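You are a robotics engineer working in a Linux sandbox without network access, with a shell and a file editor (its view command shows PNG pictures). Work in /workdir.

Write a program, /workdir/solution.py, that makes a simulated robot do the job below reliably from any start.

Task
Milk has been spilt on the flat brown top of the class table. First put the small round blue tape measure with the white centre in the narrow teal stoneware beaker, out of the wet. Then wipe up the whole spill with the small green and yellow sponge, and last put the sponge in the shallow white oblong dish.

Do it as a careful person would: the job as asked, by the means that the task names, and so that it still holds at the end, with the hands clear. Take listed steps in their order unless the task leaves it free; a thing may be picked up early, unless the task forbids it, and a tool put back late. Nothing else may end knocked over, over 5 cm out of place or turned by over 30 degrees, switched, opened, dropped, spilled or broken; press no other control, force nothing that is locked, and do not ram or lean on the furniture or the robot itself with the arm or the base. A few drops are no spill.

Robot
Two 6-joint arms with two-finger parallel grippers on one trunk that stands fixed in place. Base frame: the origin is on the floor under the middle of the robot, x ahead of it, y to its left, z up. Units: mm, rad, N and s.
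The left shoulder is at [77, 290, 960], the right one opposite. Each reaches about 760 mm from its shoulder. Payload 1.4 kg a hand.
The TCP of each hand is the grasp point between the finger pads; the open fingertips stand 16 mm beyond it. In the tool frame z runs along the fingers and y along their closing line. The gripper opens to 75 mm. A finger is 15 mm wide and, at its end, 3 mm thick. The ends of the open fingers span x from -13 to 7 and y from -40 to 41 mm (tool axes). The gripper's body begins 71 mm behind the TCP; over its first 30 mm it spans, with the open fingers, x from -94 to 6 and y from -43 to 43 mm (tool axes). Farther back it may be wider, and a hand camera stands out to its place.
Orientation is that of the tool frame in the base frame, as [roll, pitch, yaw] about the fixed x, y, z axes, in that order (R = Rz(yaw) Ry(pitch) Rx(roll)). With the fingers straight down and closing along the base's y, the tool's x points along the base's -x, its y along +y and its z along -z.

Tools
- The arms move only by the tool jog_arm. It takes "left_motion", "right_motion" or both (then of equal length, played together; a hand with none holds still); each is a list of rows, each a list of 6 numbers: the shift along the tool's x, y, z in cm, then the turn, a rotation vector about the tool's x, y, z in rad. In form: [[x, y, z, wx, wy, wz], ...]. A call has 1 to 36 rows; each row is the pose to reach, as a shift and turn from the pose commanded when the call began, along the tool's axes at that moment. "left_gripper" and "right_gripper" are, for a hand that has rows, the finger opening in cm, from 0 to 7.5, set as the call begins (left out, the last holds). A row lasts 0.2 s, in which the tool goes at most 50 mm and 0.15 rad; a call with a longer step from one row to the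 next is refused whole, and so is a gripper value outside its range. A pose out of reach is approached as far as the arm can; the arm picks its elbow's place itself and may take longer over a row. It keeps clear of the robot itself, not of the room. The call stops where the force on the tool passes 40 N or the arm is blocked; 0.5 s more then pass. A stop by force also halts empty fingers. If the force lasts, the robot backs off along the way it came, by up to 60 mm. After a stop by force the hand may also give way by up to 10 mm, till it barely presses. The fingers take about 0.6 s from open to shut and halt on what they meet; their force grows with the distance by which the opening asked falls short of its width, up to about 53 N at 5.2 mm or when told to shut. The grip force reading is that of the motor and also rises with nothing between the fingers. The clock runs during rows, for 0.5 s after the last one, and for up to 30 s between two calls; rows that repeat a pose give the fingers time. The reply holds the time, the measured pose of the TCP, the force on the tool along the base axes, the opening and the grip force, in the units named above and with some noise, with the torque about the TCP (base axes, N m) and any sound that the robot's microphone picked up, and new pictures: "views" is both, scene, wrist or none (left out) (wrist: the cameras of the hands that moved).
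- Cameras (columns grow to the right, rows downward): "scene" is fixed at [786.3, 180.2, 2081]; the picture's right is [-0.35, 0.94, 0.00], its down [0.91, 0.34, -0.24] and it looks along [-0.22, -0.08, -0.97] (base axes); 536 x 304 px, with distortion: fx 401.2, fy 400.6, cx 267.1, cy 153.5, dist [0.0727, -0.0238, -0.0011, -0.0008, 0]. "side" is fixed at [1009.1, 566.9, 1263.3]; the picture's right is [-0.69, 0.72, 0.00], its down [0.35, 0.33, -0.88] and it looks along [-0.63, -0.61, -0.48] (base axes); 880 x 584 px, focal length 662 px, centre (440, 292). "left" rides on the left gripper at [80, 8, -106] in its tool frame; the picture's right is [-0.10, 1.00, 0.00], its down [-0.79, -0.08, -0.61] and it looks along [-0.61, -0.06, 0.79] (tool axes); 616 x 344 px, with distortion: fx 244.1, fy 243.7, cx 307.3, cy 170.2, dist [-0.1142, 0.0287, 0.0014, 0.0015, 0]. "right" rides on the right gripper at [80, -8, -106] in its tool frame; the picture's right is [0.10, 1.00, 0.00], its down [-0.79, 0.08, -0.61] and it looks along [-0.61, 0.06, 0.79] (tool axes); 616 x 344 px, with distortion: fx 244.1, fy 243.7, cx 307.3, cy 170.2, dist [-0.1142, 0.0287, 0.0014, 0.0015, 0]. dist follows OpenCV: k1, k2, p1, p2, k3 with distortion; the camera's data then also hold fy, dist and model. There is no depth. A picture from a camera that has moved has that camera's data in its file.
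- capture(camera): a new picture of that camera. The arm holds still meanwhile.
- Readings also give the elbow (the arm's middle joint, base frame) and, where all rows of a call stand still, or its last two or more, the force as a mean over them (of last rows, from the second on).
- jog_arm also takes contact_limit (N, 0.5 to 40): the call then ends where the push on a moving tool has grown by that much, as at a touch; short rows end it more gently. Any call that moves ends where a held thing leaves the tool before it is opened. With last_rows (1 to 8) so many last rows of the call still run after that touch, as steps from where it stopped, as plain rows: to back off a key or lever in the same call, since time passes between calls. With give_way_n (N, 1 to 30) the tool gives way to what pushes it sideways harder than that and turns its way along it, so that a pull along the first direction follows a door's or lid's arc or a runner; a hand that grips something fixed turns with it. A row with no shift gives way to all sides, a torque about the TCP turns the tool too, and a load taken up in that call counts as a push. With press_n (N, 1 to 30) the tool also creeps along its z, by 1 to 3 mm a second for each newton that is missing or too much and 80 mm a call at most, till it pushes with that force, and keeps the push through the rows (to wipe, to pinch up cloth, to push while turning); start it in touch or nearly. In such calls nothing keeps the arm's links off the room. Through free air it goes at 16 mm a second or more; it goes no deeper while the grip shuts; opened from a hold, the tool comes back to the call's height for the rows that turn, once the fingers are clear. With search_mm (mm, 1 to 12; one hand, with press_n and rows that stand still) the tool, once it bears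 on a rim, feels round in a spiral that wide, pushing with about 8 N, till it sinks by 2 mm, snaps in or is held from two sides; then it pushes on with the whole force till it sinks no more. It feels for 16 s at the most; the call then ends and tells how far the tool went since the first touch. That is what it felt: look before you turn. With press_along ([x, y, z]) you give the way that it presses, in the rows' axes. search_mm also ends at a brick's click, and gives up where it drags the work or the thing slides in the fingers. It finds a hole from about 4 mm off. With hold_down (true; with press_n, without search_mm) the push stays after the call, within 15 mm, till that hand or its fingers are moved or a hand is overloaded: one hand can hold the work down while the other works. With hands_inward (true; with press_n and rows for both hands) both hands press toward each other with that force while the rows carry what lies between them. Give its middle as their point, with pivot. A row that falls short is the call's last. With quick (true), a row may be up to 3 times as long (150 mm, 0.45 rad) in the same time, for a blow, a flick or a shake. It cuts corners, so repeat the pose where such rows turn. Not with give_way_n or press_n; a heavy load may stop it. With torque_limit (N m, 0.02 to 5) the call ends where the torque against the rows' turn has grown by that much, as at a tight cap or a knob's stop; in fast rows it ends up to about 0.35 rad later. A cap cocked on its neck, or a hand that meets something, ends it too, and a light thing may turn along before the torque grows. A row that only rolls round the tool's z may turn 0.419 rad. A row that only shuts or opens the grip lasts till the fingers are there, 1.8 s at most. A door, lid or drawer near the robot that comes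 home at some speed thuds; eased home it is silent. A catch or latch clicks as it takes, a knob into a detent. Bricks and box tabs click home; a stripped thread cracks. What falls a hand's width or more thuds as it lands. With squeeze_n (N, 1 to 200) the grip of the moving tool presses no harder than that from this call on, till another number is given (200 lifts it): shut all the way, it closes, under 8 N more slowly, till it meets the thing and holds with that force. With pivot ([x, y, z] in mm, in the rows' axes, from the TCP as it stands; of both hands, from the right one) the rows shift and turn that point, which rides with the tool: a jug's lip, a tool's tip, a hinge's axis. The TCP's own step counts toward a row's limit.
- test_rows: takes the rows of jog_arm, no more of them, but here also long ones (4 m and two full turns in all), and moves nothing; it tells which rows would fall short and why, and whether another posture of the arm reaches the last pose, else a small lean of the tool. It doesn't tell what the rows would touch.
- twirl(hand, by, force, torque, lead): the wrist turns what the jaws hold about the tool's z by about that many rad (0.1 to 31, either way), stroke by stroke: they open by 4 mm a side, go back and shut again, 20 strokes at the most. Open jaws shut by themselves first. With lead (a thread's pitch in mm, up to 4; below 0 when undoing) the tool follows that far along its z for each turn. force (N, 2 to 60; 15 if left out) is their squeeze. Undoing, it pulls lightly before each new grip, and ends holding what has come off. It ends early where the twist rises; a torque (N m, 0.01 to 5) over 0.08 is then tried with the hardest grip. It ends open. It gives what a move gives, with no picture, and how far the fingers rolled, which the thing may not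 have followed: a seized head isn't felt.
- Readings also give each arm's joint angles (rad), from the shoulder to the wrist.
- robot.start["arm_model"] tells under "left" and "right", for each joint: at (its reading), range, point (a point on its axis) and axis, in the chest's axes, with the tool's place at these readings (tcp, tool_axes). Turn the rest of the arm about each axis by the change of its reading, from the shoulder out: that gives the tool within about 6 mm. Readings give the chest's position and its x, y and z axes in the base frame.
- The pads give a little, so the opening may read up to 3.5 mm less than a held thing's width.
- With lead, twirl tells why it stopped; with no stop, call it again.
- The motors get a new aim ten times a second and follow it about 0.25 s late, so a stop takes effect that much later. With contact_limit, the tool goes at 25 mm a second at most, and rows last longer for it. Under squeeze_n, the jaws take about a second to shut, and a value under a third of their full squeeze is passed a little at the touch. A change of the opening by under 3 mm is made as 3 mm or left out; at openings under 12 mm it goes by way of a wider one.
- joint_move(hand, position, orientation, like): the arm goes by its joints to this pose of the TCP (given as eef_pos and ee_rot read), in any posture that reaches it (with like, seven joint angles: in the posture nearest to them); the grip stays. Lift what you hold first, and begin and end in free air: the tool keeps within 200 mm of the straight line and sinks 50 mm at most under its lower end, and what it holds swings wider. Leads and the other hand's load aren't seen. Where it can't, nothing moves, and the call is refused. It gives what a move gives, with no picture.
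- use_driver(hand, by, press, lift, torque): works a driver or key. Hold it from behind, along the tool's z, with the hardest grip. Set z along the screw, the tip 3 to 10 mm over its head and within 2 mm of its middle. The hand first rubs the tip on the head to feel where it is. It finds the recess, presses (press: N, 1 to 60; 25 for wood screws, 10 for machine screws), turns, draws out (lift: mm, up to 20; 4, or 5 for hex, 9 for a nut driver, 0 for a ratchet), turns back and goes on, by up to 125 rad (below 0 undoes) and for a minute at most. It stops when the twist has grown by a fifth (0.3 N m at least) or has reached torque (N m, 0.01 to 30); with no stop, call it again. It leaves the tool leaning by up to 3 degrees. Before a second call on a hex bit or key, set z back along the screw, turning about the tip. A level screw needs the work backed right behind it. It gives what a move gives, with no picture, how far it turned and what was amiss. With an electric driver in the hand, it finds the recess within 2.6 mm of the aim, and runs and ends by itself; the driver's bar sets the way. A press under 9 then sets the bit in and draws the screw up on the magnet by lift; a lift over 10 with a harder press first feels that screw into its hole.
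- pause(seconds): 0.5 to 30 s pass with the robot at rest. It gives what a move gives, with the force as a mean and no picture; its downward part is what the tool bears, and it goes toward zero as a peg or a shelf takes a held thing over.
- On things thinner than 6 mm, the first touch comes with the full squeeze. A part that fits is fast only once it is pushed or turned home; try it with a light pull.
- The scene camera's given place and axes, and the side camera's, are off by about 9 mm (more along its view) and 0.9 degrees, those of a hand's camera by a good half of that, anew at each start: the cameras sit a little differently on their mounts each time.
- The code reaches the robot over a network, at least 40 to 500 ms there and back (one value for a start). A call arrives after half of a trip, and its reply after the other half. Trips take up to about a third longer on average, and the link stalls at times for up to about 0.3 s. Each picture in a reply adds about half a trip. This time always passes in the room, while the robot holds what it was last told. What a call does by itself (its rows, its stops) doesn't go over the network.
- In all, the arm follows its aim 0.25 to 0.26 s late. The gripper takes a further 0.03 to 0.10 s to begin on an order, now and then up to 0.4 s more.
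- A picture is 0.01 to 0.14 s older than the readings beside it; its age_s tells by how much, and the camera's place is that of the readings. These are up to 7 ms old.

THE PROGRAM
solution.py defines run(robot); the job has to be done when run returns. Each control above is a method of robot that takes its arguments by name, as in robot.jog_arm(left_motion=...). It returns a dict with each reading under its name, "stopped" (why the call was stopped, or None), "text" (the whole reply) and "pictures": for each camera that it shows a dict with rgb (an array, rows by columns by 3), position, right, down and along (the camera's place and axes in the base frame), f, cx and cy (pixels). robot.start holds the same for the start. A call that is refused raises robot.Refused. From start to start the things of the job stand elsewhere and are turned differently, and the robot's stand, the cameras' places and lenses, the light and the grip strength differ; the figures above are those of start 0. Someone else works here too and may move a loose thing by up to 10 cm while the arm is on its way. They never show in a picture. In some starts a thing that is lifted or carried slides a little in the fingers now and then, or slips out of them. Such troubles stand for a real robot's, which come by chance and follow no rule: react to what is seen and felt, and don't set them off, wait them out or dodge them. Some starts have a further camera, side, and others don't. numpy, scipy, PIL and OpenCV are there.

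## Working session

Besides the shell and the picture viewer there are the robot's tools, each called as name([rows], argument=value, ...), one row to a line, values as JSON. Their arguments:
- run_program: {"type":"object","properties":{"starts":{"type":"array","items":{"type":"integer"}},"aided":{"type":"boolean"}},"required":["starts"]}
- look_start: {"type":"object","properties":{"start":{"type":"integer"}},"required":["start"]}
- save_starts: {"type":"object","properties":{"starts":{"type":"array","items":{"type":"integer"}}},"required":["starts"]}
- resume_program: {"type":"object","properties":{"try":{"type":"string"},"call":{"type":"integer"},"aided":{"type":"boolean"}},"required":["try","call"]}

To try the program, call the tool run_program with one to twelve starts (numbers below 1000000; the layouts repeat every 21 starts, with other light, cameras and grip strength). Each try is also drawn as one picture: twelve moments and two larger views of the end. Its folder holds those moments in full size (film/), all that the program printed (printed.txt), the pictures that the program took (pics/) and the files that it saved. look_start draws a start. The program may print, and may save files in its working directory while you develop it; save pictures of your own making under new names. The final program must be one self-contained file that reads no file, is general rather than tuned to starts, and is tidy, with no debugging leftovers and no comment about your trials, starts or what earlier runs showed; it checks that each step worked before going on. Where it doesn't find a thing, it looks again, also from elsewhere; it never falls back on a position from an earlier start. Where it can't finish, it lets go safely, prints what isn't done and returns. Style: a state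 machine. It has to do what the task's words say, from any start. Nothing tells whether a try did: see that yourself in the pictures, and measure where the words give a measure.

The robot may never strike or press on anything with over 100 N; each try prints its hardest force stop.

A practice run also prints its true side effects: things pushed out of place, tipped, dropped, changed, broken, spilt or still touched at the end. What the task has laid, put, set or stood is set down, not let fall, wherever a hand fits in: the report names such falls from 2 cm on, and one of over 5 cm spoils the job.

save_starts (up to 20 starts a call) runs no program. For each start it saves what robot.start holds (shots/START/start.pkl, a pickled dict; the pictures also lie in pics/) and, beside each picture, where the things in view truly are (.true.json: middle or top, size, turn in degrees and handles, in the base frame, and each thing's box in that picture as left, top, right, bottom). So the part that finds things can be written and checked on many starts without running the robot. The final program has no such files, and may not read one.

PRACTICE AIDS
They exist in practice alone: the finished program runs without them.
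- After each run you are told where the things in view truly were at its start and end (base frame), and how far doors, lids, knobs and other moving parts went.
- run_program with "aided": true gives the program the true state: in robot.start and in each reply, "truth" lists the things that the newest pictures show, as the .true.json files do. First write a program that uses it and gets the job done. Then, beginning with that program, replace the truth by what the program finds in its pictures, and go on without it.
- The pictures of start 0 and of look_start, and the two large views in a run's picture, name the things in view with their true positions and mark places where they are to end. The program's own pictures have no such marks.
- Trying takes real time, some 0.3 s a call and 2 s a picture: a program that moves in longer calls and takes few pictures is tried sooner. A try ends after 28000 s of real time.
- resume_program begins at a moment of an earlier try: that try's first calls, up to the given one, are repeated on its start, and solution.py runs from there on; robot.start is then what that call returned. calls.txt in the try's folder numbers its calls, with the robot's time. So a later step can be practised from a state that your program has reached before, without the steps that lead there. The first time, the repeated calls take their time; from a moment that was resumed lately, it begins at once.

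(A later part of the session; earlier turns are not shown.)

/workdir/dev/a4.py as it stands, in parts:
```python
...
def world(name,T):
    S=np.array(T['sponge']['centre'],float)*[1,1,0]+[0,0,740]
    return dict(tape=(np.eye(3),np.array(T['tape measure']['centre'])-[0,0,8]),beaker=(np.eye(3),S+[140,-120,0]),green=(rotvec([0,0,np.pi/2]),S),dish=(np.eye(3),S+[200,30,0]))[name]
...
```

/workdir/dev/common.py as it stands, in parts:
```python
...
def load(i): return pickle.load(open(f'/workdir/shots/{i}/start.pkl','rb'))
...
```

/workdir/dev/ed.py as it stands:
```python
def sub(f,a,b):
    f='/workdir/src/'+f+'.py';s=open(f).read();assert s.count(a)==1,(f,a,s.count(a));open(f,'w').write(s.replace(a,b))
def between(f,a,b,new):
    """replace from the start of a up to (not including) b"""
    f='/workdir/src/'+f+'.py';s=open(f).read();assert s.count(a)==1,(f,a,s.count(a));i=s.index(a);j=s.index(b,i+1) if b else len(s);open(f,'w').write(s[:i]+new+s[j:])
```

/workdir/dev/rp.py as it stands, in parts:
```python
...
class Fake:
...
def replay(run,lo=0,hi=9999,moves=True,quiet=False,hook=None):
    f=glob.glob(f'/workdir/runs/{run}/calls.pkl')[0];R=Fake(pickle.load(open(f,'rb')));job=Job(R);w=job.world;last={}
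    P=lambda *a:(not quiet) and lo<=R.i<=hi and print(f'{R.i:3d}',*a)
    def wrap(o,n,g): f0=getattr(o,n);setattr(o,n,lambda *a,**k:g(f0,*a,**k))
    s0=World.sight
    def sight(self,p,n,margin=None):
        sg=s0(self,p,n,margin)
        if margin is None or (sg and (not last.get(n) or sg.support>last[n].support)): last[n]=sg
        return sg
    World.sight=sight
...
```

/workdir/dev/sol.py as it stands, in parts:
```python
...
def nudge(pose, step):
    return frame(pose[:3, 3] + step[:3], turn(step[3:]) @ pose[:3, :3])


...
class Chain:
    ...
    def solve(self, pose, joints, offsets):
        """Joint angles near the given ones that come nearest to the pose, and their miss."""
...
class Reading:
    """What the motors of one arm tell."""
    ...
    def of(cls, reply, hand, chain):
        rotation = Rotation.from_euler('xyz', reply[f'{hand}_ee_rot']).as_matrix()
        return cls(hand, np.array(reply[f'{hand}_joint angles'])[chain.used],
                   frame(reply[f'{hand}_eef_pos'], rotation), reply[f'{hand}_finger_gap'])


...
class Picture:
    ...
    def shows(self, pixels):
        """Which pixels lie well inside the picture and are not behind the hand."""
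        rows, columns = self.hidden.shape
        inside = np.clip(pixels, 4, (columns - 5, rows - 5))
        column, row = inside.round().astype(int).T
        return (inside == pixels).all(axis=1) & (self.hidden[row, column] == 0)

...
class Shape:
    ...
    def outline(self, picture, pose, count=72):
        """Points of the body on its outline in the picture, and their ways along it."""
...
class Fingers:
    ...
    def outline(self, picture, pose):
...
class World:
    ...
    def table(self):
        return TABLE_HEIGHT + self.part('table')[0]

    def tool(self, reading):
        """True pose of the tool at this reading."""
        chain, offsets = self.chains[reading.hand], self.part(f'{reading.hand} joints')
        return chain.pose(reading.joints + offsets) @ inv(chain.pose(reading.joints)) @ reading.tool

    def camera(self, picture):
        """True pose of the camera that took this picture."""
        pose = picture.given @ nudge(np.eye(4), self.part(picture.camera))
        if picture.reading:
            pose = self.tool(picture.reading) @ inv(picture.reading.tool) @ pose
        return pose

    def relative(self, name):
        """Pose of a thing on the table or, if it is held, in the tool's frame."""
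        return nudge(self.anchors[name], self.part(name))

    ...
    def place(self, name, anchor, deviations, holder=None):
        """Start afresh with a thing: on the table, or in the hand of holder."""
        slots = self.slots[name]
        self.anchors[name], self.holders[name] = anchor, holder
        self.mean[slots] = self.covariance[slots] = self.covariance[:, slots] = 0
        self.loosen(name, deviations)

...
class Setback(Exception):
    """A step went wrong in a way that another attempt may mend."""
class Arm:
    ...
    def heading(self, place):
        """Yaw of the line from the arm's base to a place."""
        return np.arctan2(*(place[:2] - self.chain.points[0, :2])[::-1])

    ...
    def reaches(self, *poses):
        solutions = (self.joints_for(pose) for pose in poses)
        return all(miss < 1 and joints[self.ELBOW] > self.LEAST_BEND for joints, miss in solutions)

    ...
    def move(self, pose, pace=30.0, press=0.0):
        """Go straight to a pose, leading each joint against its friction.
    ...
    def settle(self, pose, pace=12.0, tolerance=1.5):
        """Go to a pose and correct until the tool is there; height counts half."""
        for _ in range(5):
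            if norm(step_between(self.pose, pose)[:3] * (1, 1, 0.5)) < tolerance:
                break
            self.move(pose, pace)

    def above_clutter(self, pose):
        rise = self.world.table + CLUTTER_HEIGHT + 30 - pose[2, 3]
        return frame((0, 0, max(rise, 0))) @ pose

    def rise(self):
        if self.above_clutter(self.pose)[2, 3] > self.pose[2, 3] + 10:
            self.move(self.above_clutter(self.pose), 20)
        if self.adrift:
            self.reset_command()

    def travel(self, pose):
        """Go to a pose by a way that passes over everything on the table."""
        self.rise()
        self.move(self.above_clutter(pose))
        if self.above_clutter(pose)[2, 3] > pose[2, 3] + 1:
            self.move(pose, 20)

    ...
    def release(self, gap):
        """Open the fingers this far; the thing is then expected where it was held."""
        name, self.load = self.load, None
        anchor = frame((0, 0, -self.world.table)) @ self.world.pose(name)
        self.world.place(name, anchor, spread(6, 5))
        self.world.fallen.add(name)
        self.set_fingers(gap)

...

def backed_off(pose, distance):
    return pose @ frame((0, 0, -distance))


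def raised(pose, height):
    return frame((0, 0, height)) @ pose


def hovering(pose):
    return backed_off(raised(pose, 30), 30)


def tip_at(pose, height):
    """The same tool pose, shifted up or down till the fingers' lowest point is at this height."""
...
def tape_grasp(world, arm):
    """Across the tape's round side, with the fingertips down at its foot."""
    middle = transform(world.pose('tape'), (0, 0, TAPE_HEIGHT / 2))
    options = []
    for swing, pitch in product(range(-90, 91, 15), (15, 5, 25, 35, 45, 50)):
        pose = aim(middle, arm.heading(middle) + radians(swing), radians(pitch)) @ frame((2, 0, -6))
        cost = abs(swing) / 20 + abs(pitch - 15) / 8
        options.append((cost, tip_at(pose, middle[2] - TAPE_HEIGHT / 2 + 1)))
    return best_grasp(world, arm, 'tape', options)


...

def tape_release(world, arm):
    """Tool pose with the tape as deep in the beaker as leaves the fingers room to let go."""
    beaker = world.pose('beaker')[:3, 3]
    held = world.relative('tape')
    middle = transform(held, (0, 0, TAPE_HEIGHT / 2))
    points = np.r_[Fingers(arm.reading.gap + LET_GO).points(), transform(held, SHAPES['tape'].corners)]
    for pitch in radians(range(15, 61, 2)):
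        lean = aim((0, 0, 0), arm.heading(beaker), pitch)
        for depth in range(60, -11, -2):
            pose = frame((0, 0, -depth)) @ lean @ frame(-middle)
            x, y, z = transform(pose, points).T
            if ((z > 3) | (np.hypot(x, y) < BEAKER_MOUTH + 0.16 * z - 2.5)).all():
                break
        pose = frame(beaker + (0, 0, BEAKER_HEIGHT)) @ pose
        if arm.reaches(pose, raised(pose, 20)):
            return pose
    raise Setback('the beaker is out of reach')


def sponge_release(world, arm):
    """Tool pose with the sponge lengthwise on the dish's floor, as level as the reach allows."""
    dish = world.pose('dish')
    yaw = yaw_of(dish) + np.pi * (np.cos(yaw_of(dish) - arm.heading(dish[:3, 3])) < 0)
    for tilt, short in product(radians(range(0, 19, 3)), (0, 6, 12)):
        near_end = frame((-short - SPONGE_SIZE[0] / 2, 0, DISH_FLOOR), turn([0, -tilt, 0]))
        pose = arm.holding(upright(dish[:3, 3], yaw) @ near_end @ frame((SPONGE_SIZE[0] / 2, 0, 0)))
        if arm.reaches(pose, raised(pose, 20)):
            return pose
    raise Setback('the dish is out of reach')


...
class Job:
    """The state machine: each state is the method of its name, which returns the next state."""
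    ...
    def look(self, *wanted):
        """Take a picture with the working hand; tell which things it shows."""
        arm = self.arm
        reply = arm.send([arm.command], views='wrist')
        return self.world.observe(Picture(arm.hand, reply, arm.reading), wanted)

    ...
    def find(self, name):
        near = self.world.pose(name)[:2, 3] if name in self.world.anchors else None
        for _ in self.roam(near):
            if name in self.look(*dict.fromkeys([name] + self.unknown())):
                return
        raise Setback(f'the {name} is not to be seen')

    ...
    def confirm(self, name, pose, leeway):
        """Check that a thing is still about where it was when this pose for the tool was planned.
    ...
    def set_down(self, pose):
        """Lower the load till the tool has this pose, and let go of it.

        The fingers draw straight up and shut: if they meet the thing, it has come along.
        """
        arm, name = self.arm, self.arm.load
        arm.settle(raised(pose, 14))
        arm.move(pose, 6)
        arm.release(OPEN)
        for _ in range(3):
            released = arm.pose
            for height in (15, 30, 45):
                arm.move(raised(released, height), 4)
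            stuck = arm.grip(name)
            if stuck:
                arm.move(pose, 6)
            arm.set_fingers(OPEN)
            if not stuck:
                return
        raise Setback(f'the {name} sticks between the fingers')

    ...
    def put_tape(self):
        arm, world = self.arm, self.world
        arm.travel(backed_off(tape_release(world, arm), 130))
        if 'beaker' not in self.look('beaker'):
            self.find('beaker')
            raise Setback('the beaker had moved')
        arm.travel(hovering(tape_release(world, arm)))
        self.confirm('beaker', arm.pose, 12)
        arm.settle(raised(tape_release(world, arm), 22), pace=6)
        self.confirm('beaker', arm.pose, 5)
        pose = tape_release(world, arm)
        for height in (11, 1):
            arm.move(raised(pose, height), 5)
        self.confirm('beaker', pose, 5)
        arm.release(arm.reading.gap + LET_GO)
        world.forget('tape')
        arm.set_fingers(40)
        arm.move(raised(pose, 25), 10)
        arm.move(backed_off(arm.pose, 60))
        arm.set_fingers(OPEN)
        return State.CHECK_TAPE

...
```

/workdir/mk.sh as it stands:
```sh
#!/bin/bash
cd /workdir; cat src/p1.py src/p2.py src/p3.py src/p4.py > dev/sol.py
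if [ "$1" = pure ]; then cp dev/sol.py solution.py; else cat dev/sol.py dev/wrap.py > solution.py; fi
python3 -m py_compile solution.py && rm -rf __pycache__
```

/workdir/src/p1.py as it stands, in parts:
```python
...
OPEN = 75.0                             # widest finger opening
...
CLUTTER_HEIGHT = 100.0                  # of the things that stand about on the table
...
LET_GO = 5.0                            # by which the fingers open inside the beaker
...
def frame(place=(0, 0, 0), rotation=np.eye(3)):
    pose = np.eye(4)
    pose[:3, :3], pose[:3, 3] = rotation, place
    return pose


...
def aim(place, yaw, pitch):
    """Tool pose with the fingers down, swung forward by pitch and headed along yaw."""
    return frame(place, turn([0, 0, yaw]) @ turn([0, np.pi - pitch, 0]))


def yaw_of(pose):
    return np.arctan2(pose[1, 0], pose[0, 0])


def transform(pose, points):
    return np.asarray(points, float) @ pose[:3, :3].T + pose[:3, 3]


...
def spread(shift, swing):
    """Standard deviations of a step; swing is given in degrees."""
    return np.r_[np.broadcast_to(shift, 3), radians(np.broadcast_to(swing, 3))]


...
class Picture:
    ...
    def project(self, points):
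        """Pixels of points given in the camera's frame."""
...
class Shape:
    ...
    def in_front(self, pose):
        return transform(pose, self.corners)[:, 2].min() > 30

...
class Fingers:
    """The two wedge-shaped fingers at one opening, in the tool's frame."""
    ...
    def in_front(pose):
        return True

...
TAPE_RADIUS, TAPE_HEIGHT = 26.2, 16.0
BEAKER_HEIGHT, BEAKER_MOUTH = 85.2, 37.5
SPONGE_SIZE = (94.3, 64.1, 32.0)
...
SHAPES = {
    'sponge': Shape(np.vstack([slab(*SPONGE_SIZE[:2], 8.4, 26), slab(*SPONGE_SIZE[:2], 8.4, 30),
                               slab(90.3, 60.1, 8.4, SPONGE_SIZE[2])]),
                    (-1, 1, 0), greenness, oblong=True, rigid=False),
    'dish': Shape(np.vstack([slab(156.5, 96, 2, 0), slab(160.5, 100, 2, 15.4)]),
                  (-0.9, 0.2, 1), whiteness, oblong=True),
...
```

```bash
cd /workdir/dev && cat > t14.py <<'E'
import sys
from rp import *
import sol
np.set_printoptions(precision=2,suppress=True,linewidth=220)
def go(run,lo,hi):
    f=glob.glob(f'/workdir/runs/{run}/calls.pkl')[0];L=pickle.load(open(f,'rb'))
    R=Fake(L);job=Job(R);arm=job.arms['right'];cmd=arm.command;ch=arm.chain
    for i,(n,k,r) in enumerate(L[1:hi+1],1):
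        if 'right_motion' not in k: continue
        row=np.array(k['right_motion'][-1]);cmd=cmd@nudge(np.eye(4),row*np.repeat([10,1],3))
        rd=Reading.of(r,'right',ch)
        qc=ch.solve(cmd,rd.joints,np.zeros(6))[0]
        if i>=lo and np.abs(row).max()>0: print(i,len(k['right_motion']),'cmd',np.degrees(qc),'lead',np.degrees(qc-rd.joints),'dq',np.degrees(rd.joints-last),'z',rd.tool[2,3].round(1),cmd[2,3].round(1),r['right_ft_force'])
        last=rd.joints
go(sys.argv[1],int(sys.argv[2]),int(sys.argv[3]))
E
python3 t14.py 021_start7 28 41; python3 t14.py 019_start9 24 36; python3 t14.py 019_start2 28 42
```

```text
28 8 cmd [22.79 36.65 78.23 23.47 90.34 -0.95] lead [-0.3   0.67 -0.55 -0.65 -0.36 -0.27] dq [-12.09  11.57 -23.43  -7.68 -13.52 -27.96] z 915.6 914.4 [-5.8, -1.1, -0.7]
29 1 cmd [22.79 36.65 78.23 23.47 90.34 -0.95] lead [-0.3   0.67 -0.55 -0.65 -0.36 -0.27] dq [0. 0. 0. 0. 0. 0.] z 915.6 914.4 [-4.8, -1.3, -0.5]
30 5 cmd [22.76 57.39 51.58 29.68 90.36 -0.33] lead [-0.33  1.29 -1.42  0.29 -0.22  0.07] dq [  0.    20.11 -25.78   5.27  -0.11   0.29] z 874.5 870.1 [-6.6, -2.8, -0.3]
31 1 cmd [22.76 57.39 51.58 29.68 90.36 -0.33] lead [-0.33  1.29 -1.42  0.29 -0.22  0.07] dq [0. 0. 0. 0. 0. 0.] z 874.5 870.1 [-6.2, -2.1, -0.2]
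32 8 cmd [22.74 66.68 40.35 31.54 90.39 -0.77] lead [-0.24  0.5   0.07 -0.49 -0.19 -0.37] dq [ -0.11  10.08 -12.72   2.64   0.     0.  ] z 845.5 841.0 [-7.2, -2.7, -1.2]
33 4 cmd [22.64 65.84 40.79 30.88 90.91 -0.91] lead [-0.28 -0.28  0.17 -0.63  0.21 -0.22] dq [-0.06 -0.06  0.34 -0.52  0.11 -0.29] z 846.1 848.7 [-1.2, -0.1, -0.7]
34 1 cmd [22.64 65.84 40.79 30.88 90.91 -0.91] lead [-0.28 -0.28  0.17 -0.63  0.21 -0.22] dq [0. 0. 0. 0. 0. 0.] z 846.1 848.7 [-0.7, 1.0, -0.3]
35 6 cmd [22.59 66.85 42.46 28.62 90.96 -0.36] lead [-0.22  1.07 -0.45 -0.2   0.03  0.15] dq [-0.11 -0.34  2.29 -2.69  0.23  0.17] z 839.3 831.6 [0.7, 0.9, 1.1]
36 7 cmd [22.95 68.05 43.86 27.2  90.55 -0.36] lead [-0.02  0.96 -0.66  0.1  -0.15  0.15] dq [ 0.17  1.32  1.6  -1.72 -0.23  0.  ] z 818.5 812.6 [-4.1, -2.3, 1.3]
37 1 cmd [22.95 68.05 43.86 27.2  90.55 -0.36] lead [-0.02  0.96 -0.66  0.1  -0.15  0.15] dq [0. 0. 0. 0. 0. 0.] z 818.5 812.6 [-3.5, -2.0, -0.3]
38 3 cmd [22.95 68.07 43.81 27.23 90.55 -0.36] lead [-0.02  1.09 -0.77  0.53 -0.27  0.21] dq [ 0.   -0.11  0.06 -0.4   0.11 -0.06] z 819.9 812.6 [-0.2, 0.3, -0.4]
39 3 cmd [22.95 68.07 43.81 27.23 90.55 -0.36] lead [-0.02  1.09 -0.77  0.53 -0.27  0.15] dq [0.   0.   0.   0.   0.   0.06] z 819.9 812.6 [0.3, 0.3, -0.8]
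40 7 cmd [22.87 65.74 39.29 32.14 90.53 -0.35] lead [ 0.07 -1.18  0.28 -0.24 -0.    0.16] dq [-0.17 -0.06 -5.56  5.67 -0.29  0.  ] z 845.1 856.8 [3.8, 2.1, -1.0]
41 4 cmd [22.7  49.94 60.51 27.39 90.23 -0.75] lead [-0.22 -1.05  0.81  0.   -0.35 -0.24] dq [  0.11 -15.93  20.68  -4.98   0.06   0.  ] z 888.0 893.0 [6.5, 2.6, 0.1]
24 8 cmd [23.23 37.63 68.34 33.36 89.22  0.79] lead [-0.14  0.51 -0.07 -0.33 -0.28 -0.18] dq [ -7.33  12.15 -29.97  -5.21  -7.62 -30.54] z 952.4 948.4 [-0.7, -0.3, -0.5]
25 1 cmd [23.23 37.63 68.34 33.36 89.22  0.79] lead [-0.14  0.51  0.05 -0.45 -0.28 -0.18] dq [ 0.    0.   -0.11  0.11  0.    0.  ] z 952.2 948.4 [-2.2, 0.3, 0.6]
26 5 cmd [23.66 56.37 46.99 36.04 89.22  1.9 ] lead [ 0.05  0.96 -0.91  0.23 -0.16  0.41] dq [  0.23  18.28 -20.4    2.01  -0.11   0.52] z 901.5 897.0 [-13.0, -6.0, -1.8]
27 1 cmd [23.66 56.37 46.99 36.04 89.22  1.9 ] lead [ 0.05  0.96 -0.8   0.35 -0.16  0.41] dq [ 0.    0.   -0.11 -0.11  0.    0.  ] z 901.9 897.0 [-8.1, -3.5, -0.4]
28 8 cmd [23.96 64.56 38.   36.72 89.93  2.06] lead [ 0.23  1.07 -1.3   0.91  0.43  0.46] dq [ 0.11  8.08 -8.48  0.11  0.11  0.11] z 872.2 867.9 [-7.9, -4.8, -1.3]
29 1 cmd [23.96 64.56 38.   36.72 89.93  2.06] lead [ 0.23  1.07 -1.3   0.91  0.43  0.46] dq [0. 0. 0. 0. 0. 0.] z 872.2 867.9 [-8.2, -4.1, -0.5]
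30 3 cmd [24.12 61.71 45.42 29.35 90.11  2.31] lead [ 0.22 -1.08 -0.3  -0.33  0.33  0.31] dq [ 0.17 -0.69  6.42 -6.13  0.29  0.4 ] z 852.2 865.7 [14.4, 6.2, -1.0]
31 3 cmd [23.8  61.35 46.94 27.23 89.48  1.71] lead [ 0.02 -1.33  0.82 -1.07 -0.25  0.1 ] dq [-0.11 -0.11  0.4  -1.38 -0.06 -0.4 ] z 853.5 864.4 [8.1, 3.9, -0.6]
32 1 cmd [23.8  61.35 46.94 27.23 89.48  1.71] lead [ 0.02 -1.28  0.82 -1.07 -0.25  0.1 ] dq [ 0.   -0.06  0.    0.    0.    0.  ] z 853.5 864.4 [7.9, 3.5, -0.7]
33 3 cmd [23.8  61.35 46.94 27.23 89.48  1.71] lead [ 0.02 -1.16  0.53 -0.56 -0.25 -0.01] dq [ 0.   -0.11  0.29 -0.52  0.    0.11] z 853.9 864.4 [8.0, 2.9, -0.8]
34 3 cmd [23.8  61.35 46.94 27.23 89.48  1.71] lead [ 0.02 -1.05  0.36 -0.56 -0.13  0.1 ] dq [ 0.   -0.11  0.17  0.   -0.11 -0.11] z 853.9 864.4 [1.3, 0.0, -0.8]
35 5 cmd [23.97 60.31 42.57 32.47 89.9   2.02] lead [ 0.08 -1.11  0.46 -0.24  0.29  0.3 ] dq [ 0.11 -0.97 -4.47  4.93  0.    0.11] z 883.6 892.7 [7.2, 3.6, 0.0]
36 4 cmd [23.73 47.09 57.21 31.85 89.24  1.36] lead [-0.17 -0.81  0.6  -0.76 -0.26 -0.02] dq [  0.   -13.52  14.5   -0.11  -0.11  -0.34] z 928.0 933.6 [7.7, 4.1, 1.8]
28 6 cmd [ 26.01  36.88 114.68   2.27  81.89 -12.14] lead [ 0.28  1.18  0.6  -1.11  0.18  0.17] dq [ 0.23  0.11  0.06 -0.8  -0.4   0.4 ] z 759.4 750.1 [-1.3, -1.3, 4.4]
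29 9 cmd [ 25.83  20.68 105.51  26.41  81.38 -12.08] lead [ 0.1  -1.21 -0.38  0.28 -0.04  0.24] dq [  0.   -13.81  -8.19  22.75  -0.29   0.  ] z 868.0 878.1 [1.0, 0.6, -3.3]
30 7 cmd [22.53 37.88 69.7  33.57 89.05  2.07] lead [-0.27  0.58 -0.49 -0.    0.35  0.29] dq [ -2.92  15.41 -35.7    7.45   7.28  14.09] z 939.3 936.9 [-5.0, -1.5, -1.3]
31 1 cmd [22.53 37.88 69.7  33.57 89.05  2.07] lead [-0.27  0.58 -0.49 -0.    0.35  0.29] dq [0. 0. 0. 0. 0. 0.] z 939.3 936.9 [-4.9, -2.2, -0.7]
32 5 cmd [22.34 57.02 46.76 37.14 89.12  2.07] lead [-0.18  0.81 -0.74  0.24  0.43  0.3 ] dq [ -0.29  18.91 -22.69   3.32   0.     0.  ] z 893.7 889.5 [-4.6, -2.1, -0.1]
33 1 cmd [22.34 57.02 46.76 37.14 89.12  2.07] lead [-0.18  0.81 -0.74  0.24  0.43  0.3 ] dq [0. 0. 0. 0. 0. 0.] z 893.7 889.5 [-8.2, -2.7, -0.9]
34 8 cmd [22.65 65.85 36.6  38.49 89.12  2.09] lead [ 0.07  0.24 -0.01 -0.01  0.31  0.08] dq [  0.06   9.4  -10.89   1.6    0.11   0.23] z 862.8 859.6 [-9.0, -4.9, -0.7]
35 1 cmd [22.65 65.85 36.6  38.49 89.12  2.09] lead [ 0.07  0.24 -0.01 -0.01  0.31  0.08] dq [0. 0. 0. 0. 0. 0.] z 862.8 859.6 [-8.2, -4.0, -1.0]
36 4 cmd [22.75 62.1  46.61 29.54 89.13  1.75] lead [ 0.17 -1.61  0.72 -0.95  0.43 -0.03] dq [ 0.   -1.89  9.28 -8.02 -0.11 -0.23] z 839.1 853.3 [6.0, 1.0, -0.8]
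37 3 cmd [22.84 61.46 48.53 26.87 89.25  2.05] lead [ 0.15 -1.63  1.15 -1.44  0.27  0.04] dq [ 0.11 -0.63  1.49 -2.18  0.29  0.23] z 840.0 853.4 [7.4, 2.7, -1.2]
38 1 cmd [22.84 61.46 48.53 26.87 89.25  2.05] lead [ 0.15 -1.63  1.03 -1.44  0.27  0.04] dq [0.   0.   0.11 0.   0.   0.  ] z 840.0 853.4 [6.9, 3.2, -1.1]
39 3 cmd [22.84 61.46 48.53 26.87 89.25  2.05] lead [ 0.15 -0.94  0.06 -0.35  0.33  0.04] dq [ 0.   -0.69  0.97 -1.09 -0.06  0.  ] z 842.3 853.4 [7.4, 2.6, -0.5]
40 3 cmd [22.84 61.46 48.53 26.87 89.25  2.05] lead [ 0.15 -0.94  0.12 -0.4   0.33  0.16] dq [ 0.    0.   -0.06  0.06  0.   -0.11] z 843.2 853.4 [-3.1, -0.6, -1.8]
41 5 cmd [22.9  60.47 43.91 32.56 88.61  2.06] lead [ 0.1  -1.12 -0.67  0.47 -0.31  0.05] dq [ 0.11 -0.8  -3.84  4.81  0.    0.11] z 866.5 881.9 [0.9, 0.6, -3.2]
42 4 cmd [22.96 46.77 60.84 30.29 89.16  2.2 ] lead [ 0.15 -1.02  0.05 -0.19  0.24  0.19] dq [  0.   -13.81  16.21  -1.6    0.     0.  ] z 905.7 916.2 [8.6, 4.2, 0.4]
```

```bash
cd /workdir/dev && python3 rp.py 019_start2 84 100 | cut -c1-200;  python3 rp.py 021_start7 62 84 -m | cut -c1-200
```

```text
PICK_TAPE: the tape is not seen where it was
 84    look l  |BE 0.3/0.95/1.0 [-12.   -0.9  -4.1]
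 85 185.9 l [507. 408. 883.] y-7 p20 err [-1.2  0.  -0.7] [-0.  0.  0.] gap 27.6 
 86    look l  |DI 1.0/0.79/0.9 [-10.7  -2.4  -6.4] |BE 1.0/0.85/1.0 [-12.1  -0.4  -4.2]
 86    film 0.0
 86 == PUT_SPONGE
 87 189.4 l [636. 291. 866.] y-18 p35 err [-2.7  1.9 -0.7] [0. 0. 0.] gap 27.6 
 88    look l  |DI 0.8/0.94/0.9 [-10.7  -2.9  -6.6] |BE 0.8/0.84/0.9 [-12.3  -0.2  -4.3]
 89 193.2 l [660.  97. 868.] y-0 p46 err [-1.7 -0.4  1. ] [ 0. -0. -0.] gap 27.6 
 90    look l  |di 0.9/0.28/0.6  |be 0.3/0.95/0.8 
PUT_SPONGE: the dish is not seen where it was
 90 == RECOVER
 91 == PUT_SPONGE
 92 199.0 l [636. 290. 866.] y-18 p35 err [-2.4  0.3 -5.4] [-0.  1.  0.] gap 27.6 
 93    look l  |DI 0.7/0.94/0.9 [-10.6  -1.7  -6.6] |BE 0.9/0.86/0.9 [-12.2   0.4  -4.3]
 94 202.9 l [660.  98. 868.] y-0 p46 err [-1.4 -0.1  0.6] [-0.  0. -0.] gap 27.6 
 95    look l  |di 1.0/0.31/0.7  |be 0.2/1.00/0.7 
 96 206.7 l [682.  98. 791.] y-0 p46 err [-0.6 -0.2  0.6] [0. 0. 0.] gap 27.6 
 97 208.4 l [682.  98. 777.] y-0 p46 err [ 2.4 -0.7  5.2] [-0. -0. -0.] gap 27.6 
 99 212.6 l [682.  97. 790.] y-1 p46 err [ -3.3  -0.2 -10.3] [ 0.  1. -0.] gap 75.0 
100 215.2 l [682.  97. 805.] y-1 p46 err [ 0.6 -0.2  1.5] [-0. -0.  0.] gap 75.0 
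PICK_TAPE: the tape is not seen where it was
 62 == CHECK_SPILL
CHECK_SPILL: the left arm stopped: injected loss
 63 == RECOVER
 68    look l  |SP 1.0/1.00/1.0 [-0.3  7.3  1.6] |DI 0.7/1.00/1.0 [-0.6  9.6 -3.6] |BE 1.0/0.83/1.0 [ 0.3 10.6 -1.5]
 68 == PICK_SPONGE
 70    look l  |SP 1.0/1.00/1.0 [-0.3  8.2  1.8] |DI 0.7/1.00/1.0 [-0.7 10.2 -3.5] |BE 1.0/0.89/1.0 [ 0.2 10.8 -1.4]
 72    look l  |SP 1.0/1.00/1.0 [-1.4  7.4  0.9] |DI 0.9/0.86/1.0 [-0.8 10.3 -3.4] |BE 1.0/0.78/1.0 [ 0.1 11.2 -1.3]
 74    look l  |SP 1.0/0.96/1.0 [-3.5  6.5  0.8] |DI 0.8/0.67/1.0 [-0.7 10.2 -3.2] |BE 1.0/0.67/1.0 [-0.2 11.2 -1.2]
 76    look l  |SP 1.0/0.86/1.0 [-4.5  6.3  0.8] |di 0.6/0.62/0.9  |be 1.0/0.60/1.0 
 79    look l  |sp 0.7/0.72/0.6  |di 0.6/0.60/0.9  |be 0.9/0.49/1.0 
PICK_SPONGE: the sponge is not seen where it was
 79 == RECOVER
 80 == PICK_SPONGE
 82    look l  |SP 1.0/0.99/1.0 [-0.8  6.6  0.8] |DI 0.7/0.98/1.0 [-1.1 10.4 -3.1] |BE 1.0/0.85/1.0 [-0.3 11.  -1. ]
 84    look l  |SP 1.0/1.00/1.0 [-1.3  7.2  0.8] |DI 0.9/0.80/1.0 [-1.1 10.3 -3.1] |BE 1.0/0.72/1.0 [-0.1 11.2 -1. ]
```

```bash
cd /workdir/dev && cat > ov.py <<'E'
"""overlay: ov.py RUN call [call...] -> m.png"""
import sys
from rp import *
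calls=list(map(int,sys.argv[2:]));ims=[]
def hook(job,R,p):
    if R.i in calls:
        w=job.world;im=cv2.resize(p.rgb,None,fx=1.5,fy=1.5).clip(0,255).astype(np.uint8).copy()
        cs=cv2.findContours(cv2.resize(p.hidden,None,fx=1.5,fy=1.5),cv2.RETR_LIST,cv2.CHAIN_APPROX_NONE)[0];cv2.drawContours(im,cs,-1,(255,255,0),1)
        for n in w.anchors:
            pose=inv(w.camera(p))@w.pose(n)
            if SHAPES[n].in_front(pose):
                h=cv2.convexHull((1.5*p.project(transform(pose,SHAPES[n].corners))).round().astype(np.int32));cv2.polylines(im,[h],True,(0,255,0) if n in p.seen else (255,0,0),1)
        ims.append(cv2.copyMakeBorder(im,0,516-im.shape[0],0,924-im.shape[1],0))
replay(sys.argv[1],quiet=True,hook=hook)
if len(ims)%2: ims.append(ims[0]*0)
cv2.imwrite('m.png',np.vstack([np.hstack(ims[i:i+2]) for i in range(0,len(ims),2)])[...,::-1])
E
python3 ov.py 019_start2 88 90
```

```text
PICK_TAPE: the tape is not seen where it was
PUT_SPONGE: the dish is not seen where it was
```

View /workdir/dev/m.png

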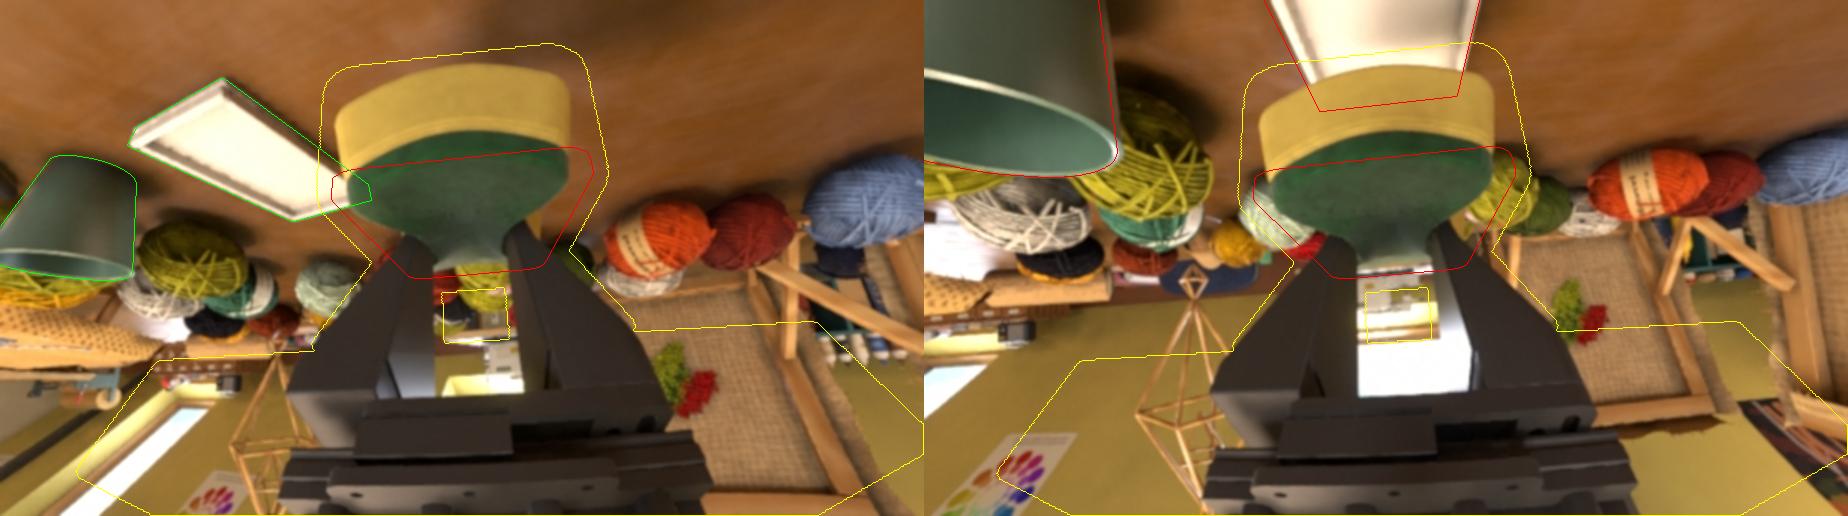

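```bash
cd /workdir/dev && cat > t15.py <<'E'
import sys
from rp import *
import sol
np.set_printoptions(precision=2,suppress=True,linewidth=220)
for run in sys.argv[1:]:
    res=[]
    f0=sol.sponge_release
    def g(world,arm):
        pose=f0(world,arm)
        if not res:
            p=world.recent[-1];mount=inv(arm.pose)@world.camera(p);out=[]
            for up,back in ((70,30),(70,50),(70,70),(70,90),(50,70),(40,70),(30,70),(30,100),(50,100),(20,120)):
                cam=backed_off(raised(pose,up),back)@mount
                rel=inv(cam)@world.pose('dish');pts,_=SHAPES['dish'].outline(p,rel)
                out.append(p.shows(p.project(transform(rel,pts))).mean())
            res.append(1);print(run,round(np.degrees(np.arccos(-pose[2,2]))),np.array(out))
        return pose
    sol.sponge_release=g
    import io,contextlib
    replay(run,quiet=True);sol.sponge_release=f0
E
python3 t15.py 019_start2 019_start9 019_start7 019_start18 019_start35 019_start52 | grep start
```

```text
019_start2 46 [0.11 0.14 0.14 0.15 0.11 0.11 0.1  0.11 0.14 0.12]
019_start9 46 [0.26 0.32 0.32 0.5  0.26 0.26 0.24 0.26 0.32 0.28]
019_start7 48 [0.28 0.44 0.44 0.44 0.28 0.25 0.24 0.25 0.32 0.26]
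019_start18 48 [0.42 0.44 0.44 0.44 0.31 0.26 0.24 0.29 0.51 0.29]
019_start35 46 [0.22 0.24 0.25 0.28 0.22 0.21 0.19 0.21 0.25 0.22]
019_start52 46 [0.32 0.35 0.51 0.51 0.33 0.29 0.26 0.32 0.39 0.35]
```

```bash
cd /workdir/dev && python3 - <<'E'
from ed import *
between('p4',"def tape_release(world, arm):","def sponge_release",'''def tape_release(world, arm, pitch):
    """Tool pose with the tape as deep in the beaker as leaves the fingers room to let go."""
    beaker, held = world.pose('beaker')[:3, 3], world.relative('tape')
    lean = aim((0, 0, 0), arm.heading(beaker), pitch) @ frame(-transform(held, TAPE_MIDDLE))
    fingers = Fingers(arm.reading.gap + LET_GO).points()
    points = transform(lean, np.r_[fingers, transform(held, SHAPES['tape'].corners)])
    for depth in range(60, -11, -2):
        x, y, z = (points - (0, 0, depth)).T
        if ((z > 3) | (np.hypot(x, y) < BEAKER_MOUTH + BEAKER_TAPER * z - 2.5)).all():
            break
    return frame(beaker + (0, 0, BEAKER_HEIGHT + 2 - depth)) @ lean


def beaker_pitch(world, arm):
    """The least lean of the hand at which it reaches into the beaker."""
    for pitch in radians(range(15, 61, 2)):
        pose = tape_release(world, arm, pitch)
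        if arm.reaches(pose, raised(pose, 20)):
            return pitch
    raise Setback('the beaker is out of reach')


''')
sub('p4',"transform(world.pose('tape'), (0, 0, TAPE_HEIGHT / 2))","transform(world.pose('tape'), TAPE_MIDDLE)")
sub('p1',"BEAKER_HEIGHT, BEAKER_MOUTH = 85.2, 37.5","TAPE_MIDDLE = (0, 0, TAPE_HEIGHT / 2)\nBEAKER_HEIGHT, BEAKER_MOUTH, BEAKER_TAPER = 85.2, 37.5, 0.16")
between('p4',"        arm.travel(backed_off(tape_release(world, arm), 130))","        self.confirm('beaker', pose, 5)\n        arm.release","""        arm.travel(backed_off(tape_release(world, arm, beaker_pitch(world, arm)), 130))
        if 'beaker' not in self.look('beaker'):
            self.find('beaker')
            raise Setback('the beaker had moved')
        pitch = beaker_pitch(world, arm)
        arm.travel(backed_off(raised(tape_release(world, arm, pitch), 30), 30))
        self.confirm('beaker', arm.pose, 12)
        arm.settle(raised(tape_release(world, arm, pitch), 20), pace=6)
        self.confirm('beaker', arm.pose, 5)
        pose = tape_release(world, arm, pitch)
        arm.descend(pose)
""")
sub('p4',"""def hovering(pose):
    return backed_off(raised(pose, 30), 30)


""","")
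sub('p4',"""def backed_off(pose, distance):
    return pose @ frame((0, 0, -distance))


def raised(pose, height):
    return frame((0, 0, height)) @ pose


""","")
sub('p1',"""def yaw_of(pose):""","""def backed_off(pose, distance):
    return pose @ frame((0, 0, -distance))


def raised(pose, height):
    return frame((0, 0, height)) @ pose


def yaw_of(pose):""")
sub('p3',"""    def above_clutter(self, pose):
        rise = self.world.table + CLUTTER_HEIGHT + 30 - pose[2, 3]
        return frame((0, 0, max(rise, 0))) @ pose
""",'''    def descend(self, pose):
        """Come down to a pose in short moves, since sticky joints give way with a jerk."""
        for _ in range(4):
            height = self.pose[2, 3] - pose[2, 3]
            if height < 5:
                break
            self.move(raised(pose, height / 2 if height > 16 else 0), 5)

    def above_clutter(self, pose):
        return raised(pose, max(self.world.table + CLUTTER_HEIGHT + 30 - pose[2, 3], 0))
''')
sub('p3',"""    def rise(self):
""",'''    def rise(self):
        """Come up into the free air over everything on the table."""
''')
sub('p3',"anchor = frame((0, 0, -self.world.table)) @ self.world.pose(name)\n        self.world.place(name, anchor, spread(6, 5))","self.world.place(name, raised(self.world.pose(name), -self.world.table), spread(6, 5))")
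sub('p4',"""        arm.move(pose, 6)
        arm.release(OPEN)""","""        arm.descend(pose)
        arm.release(OPEN)""")
E
cd .. && ./mk.sh
```

```text
(no output)
```

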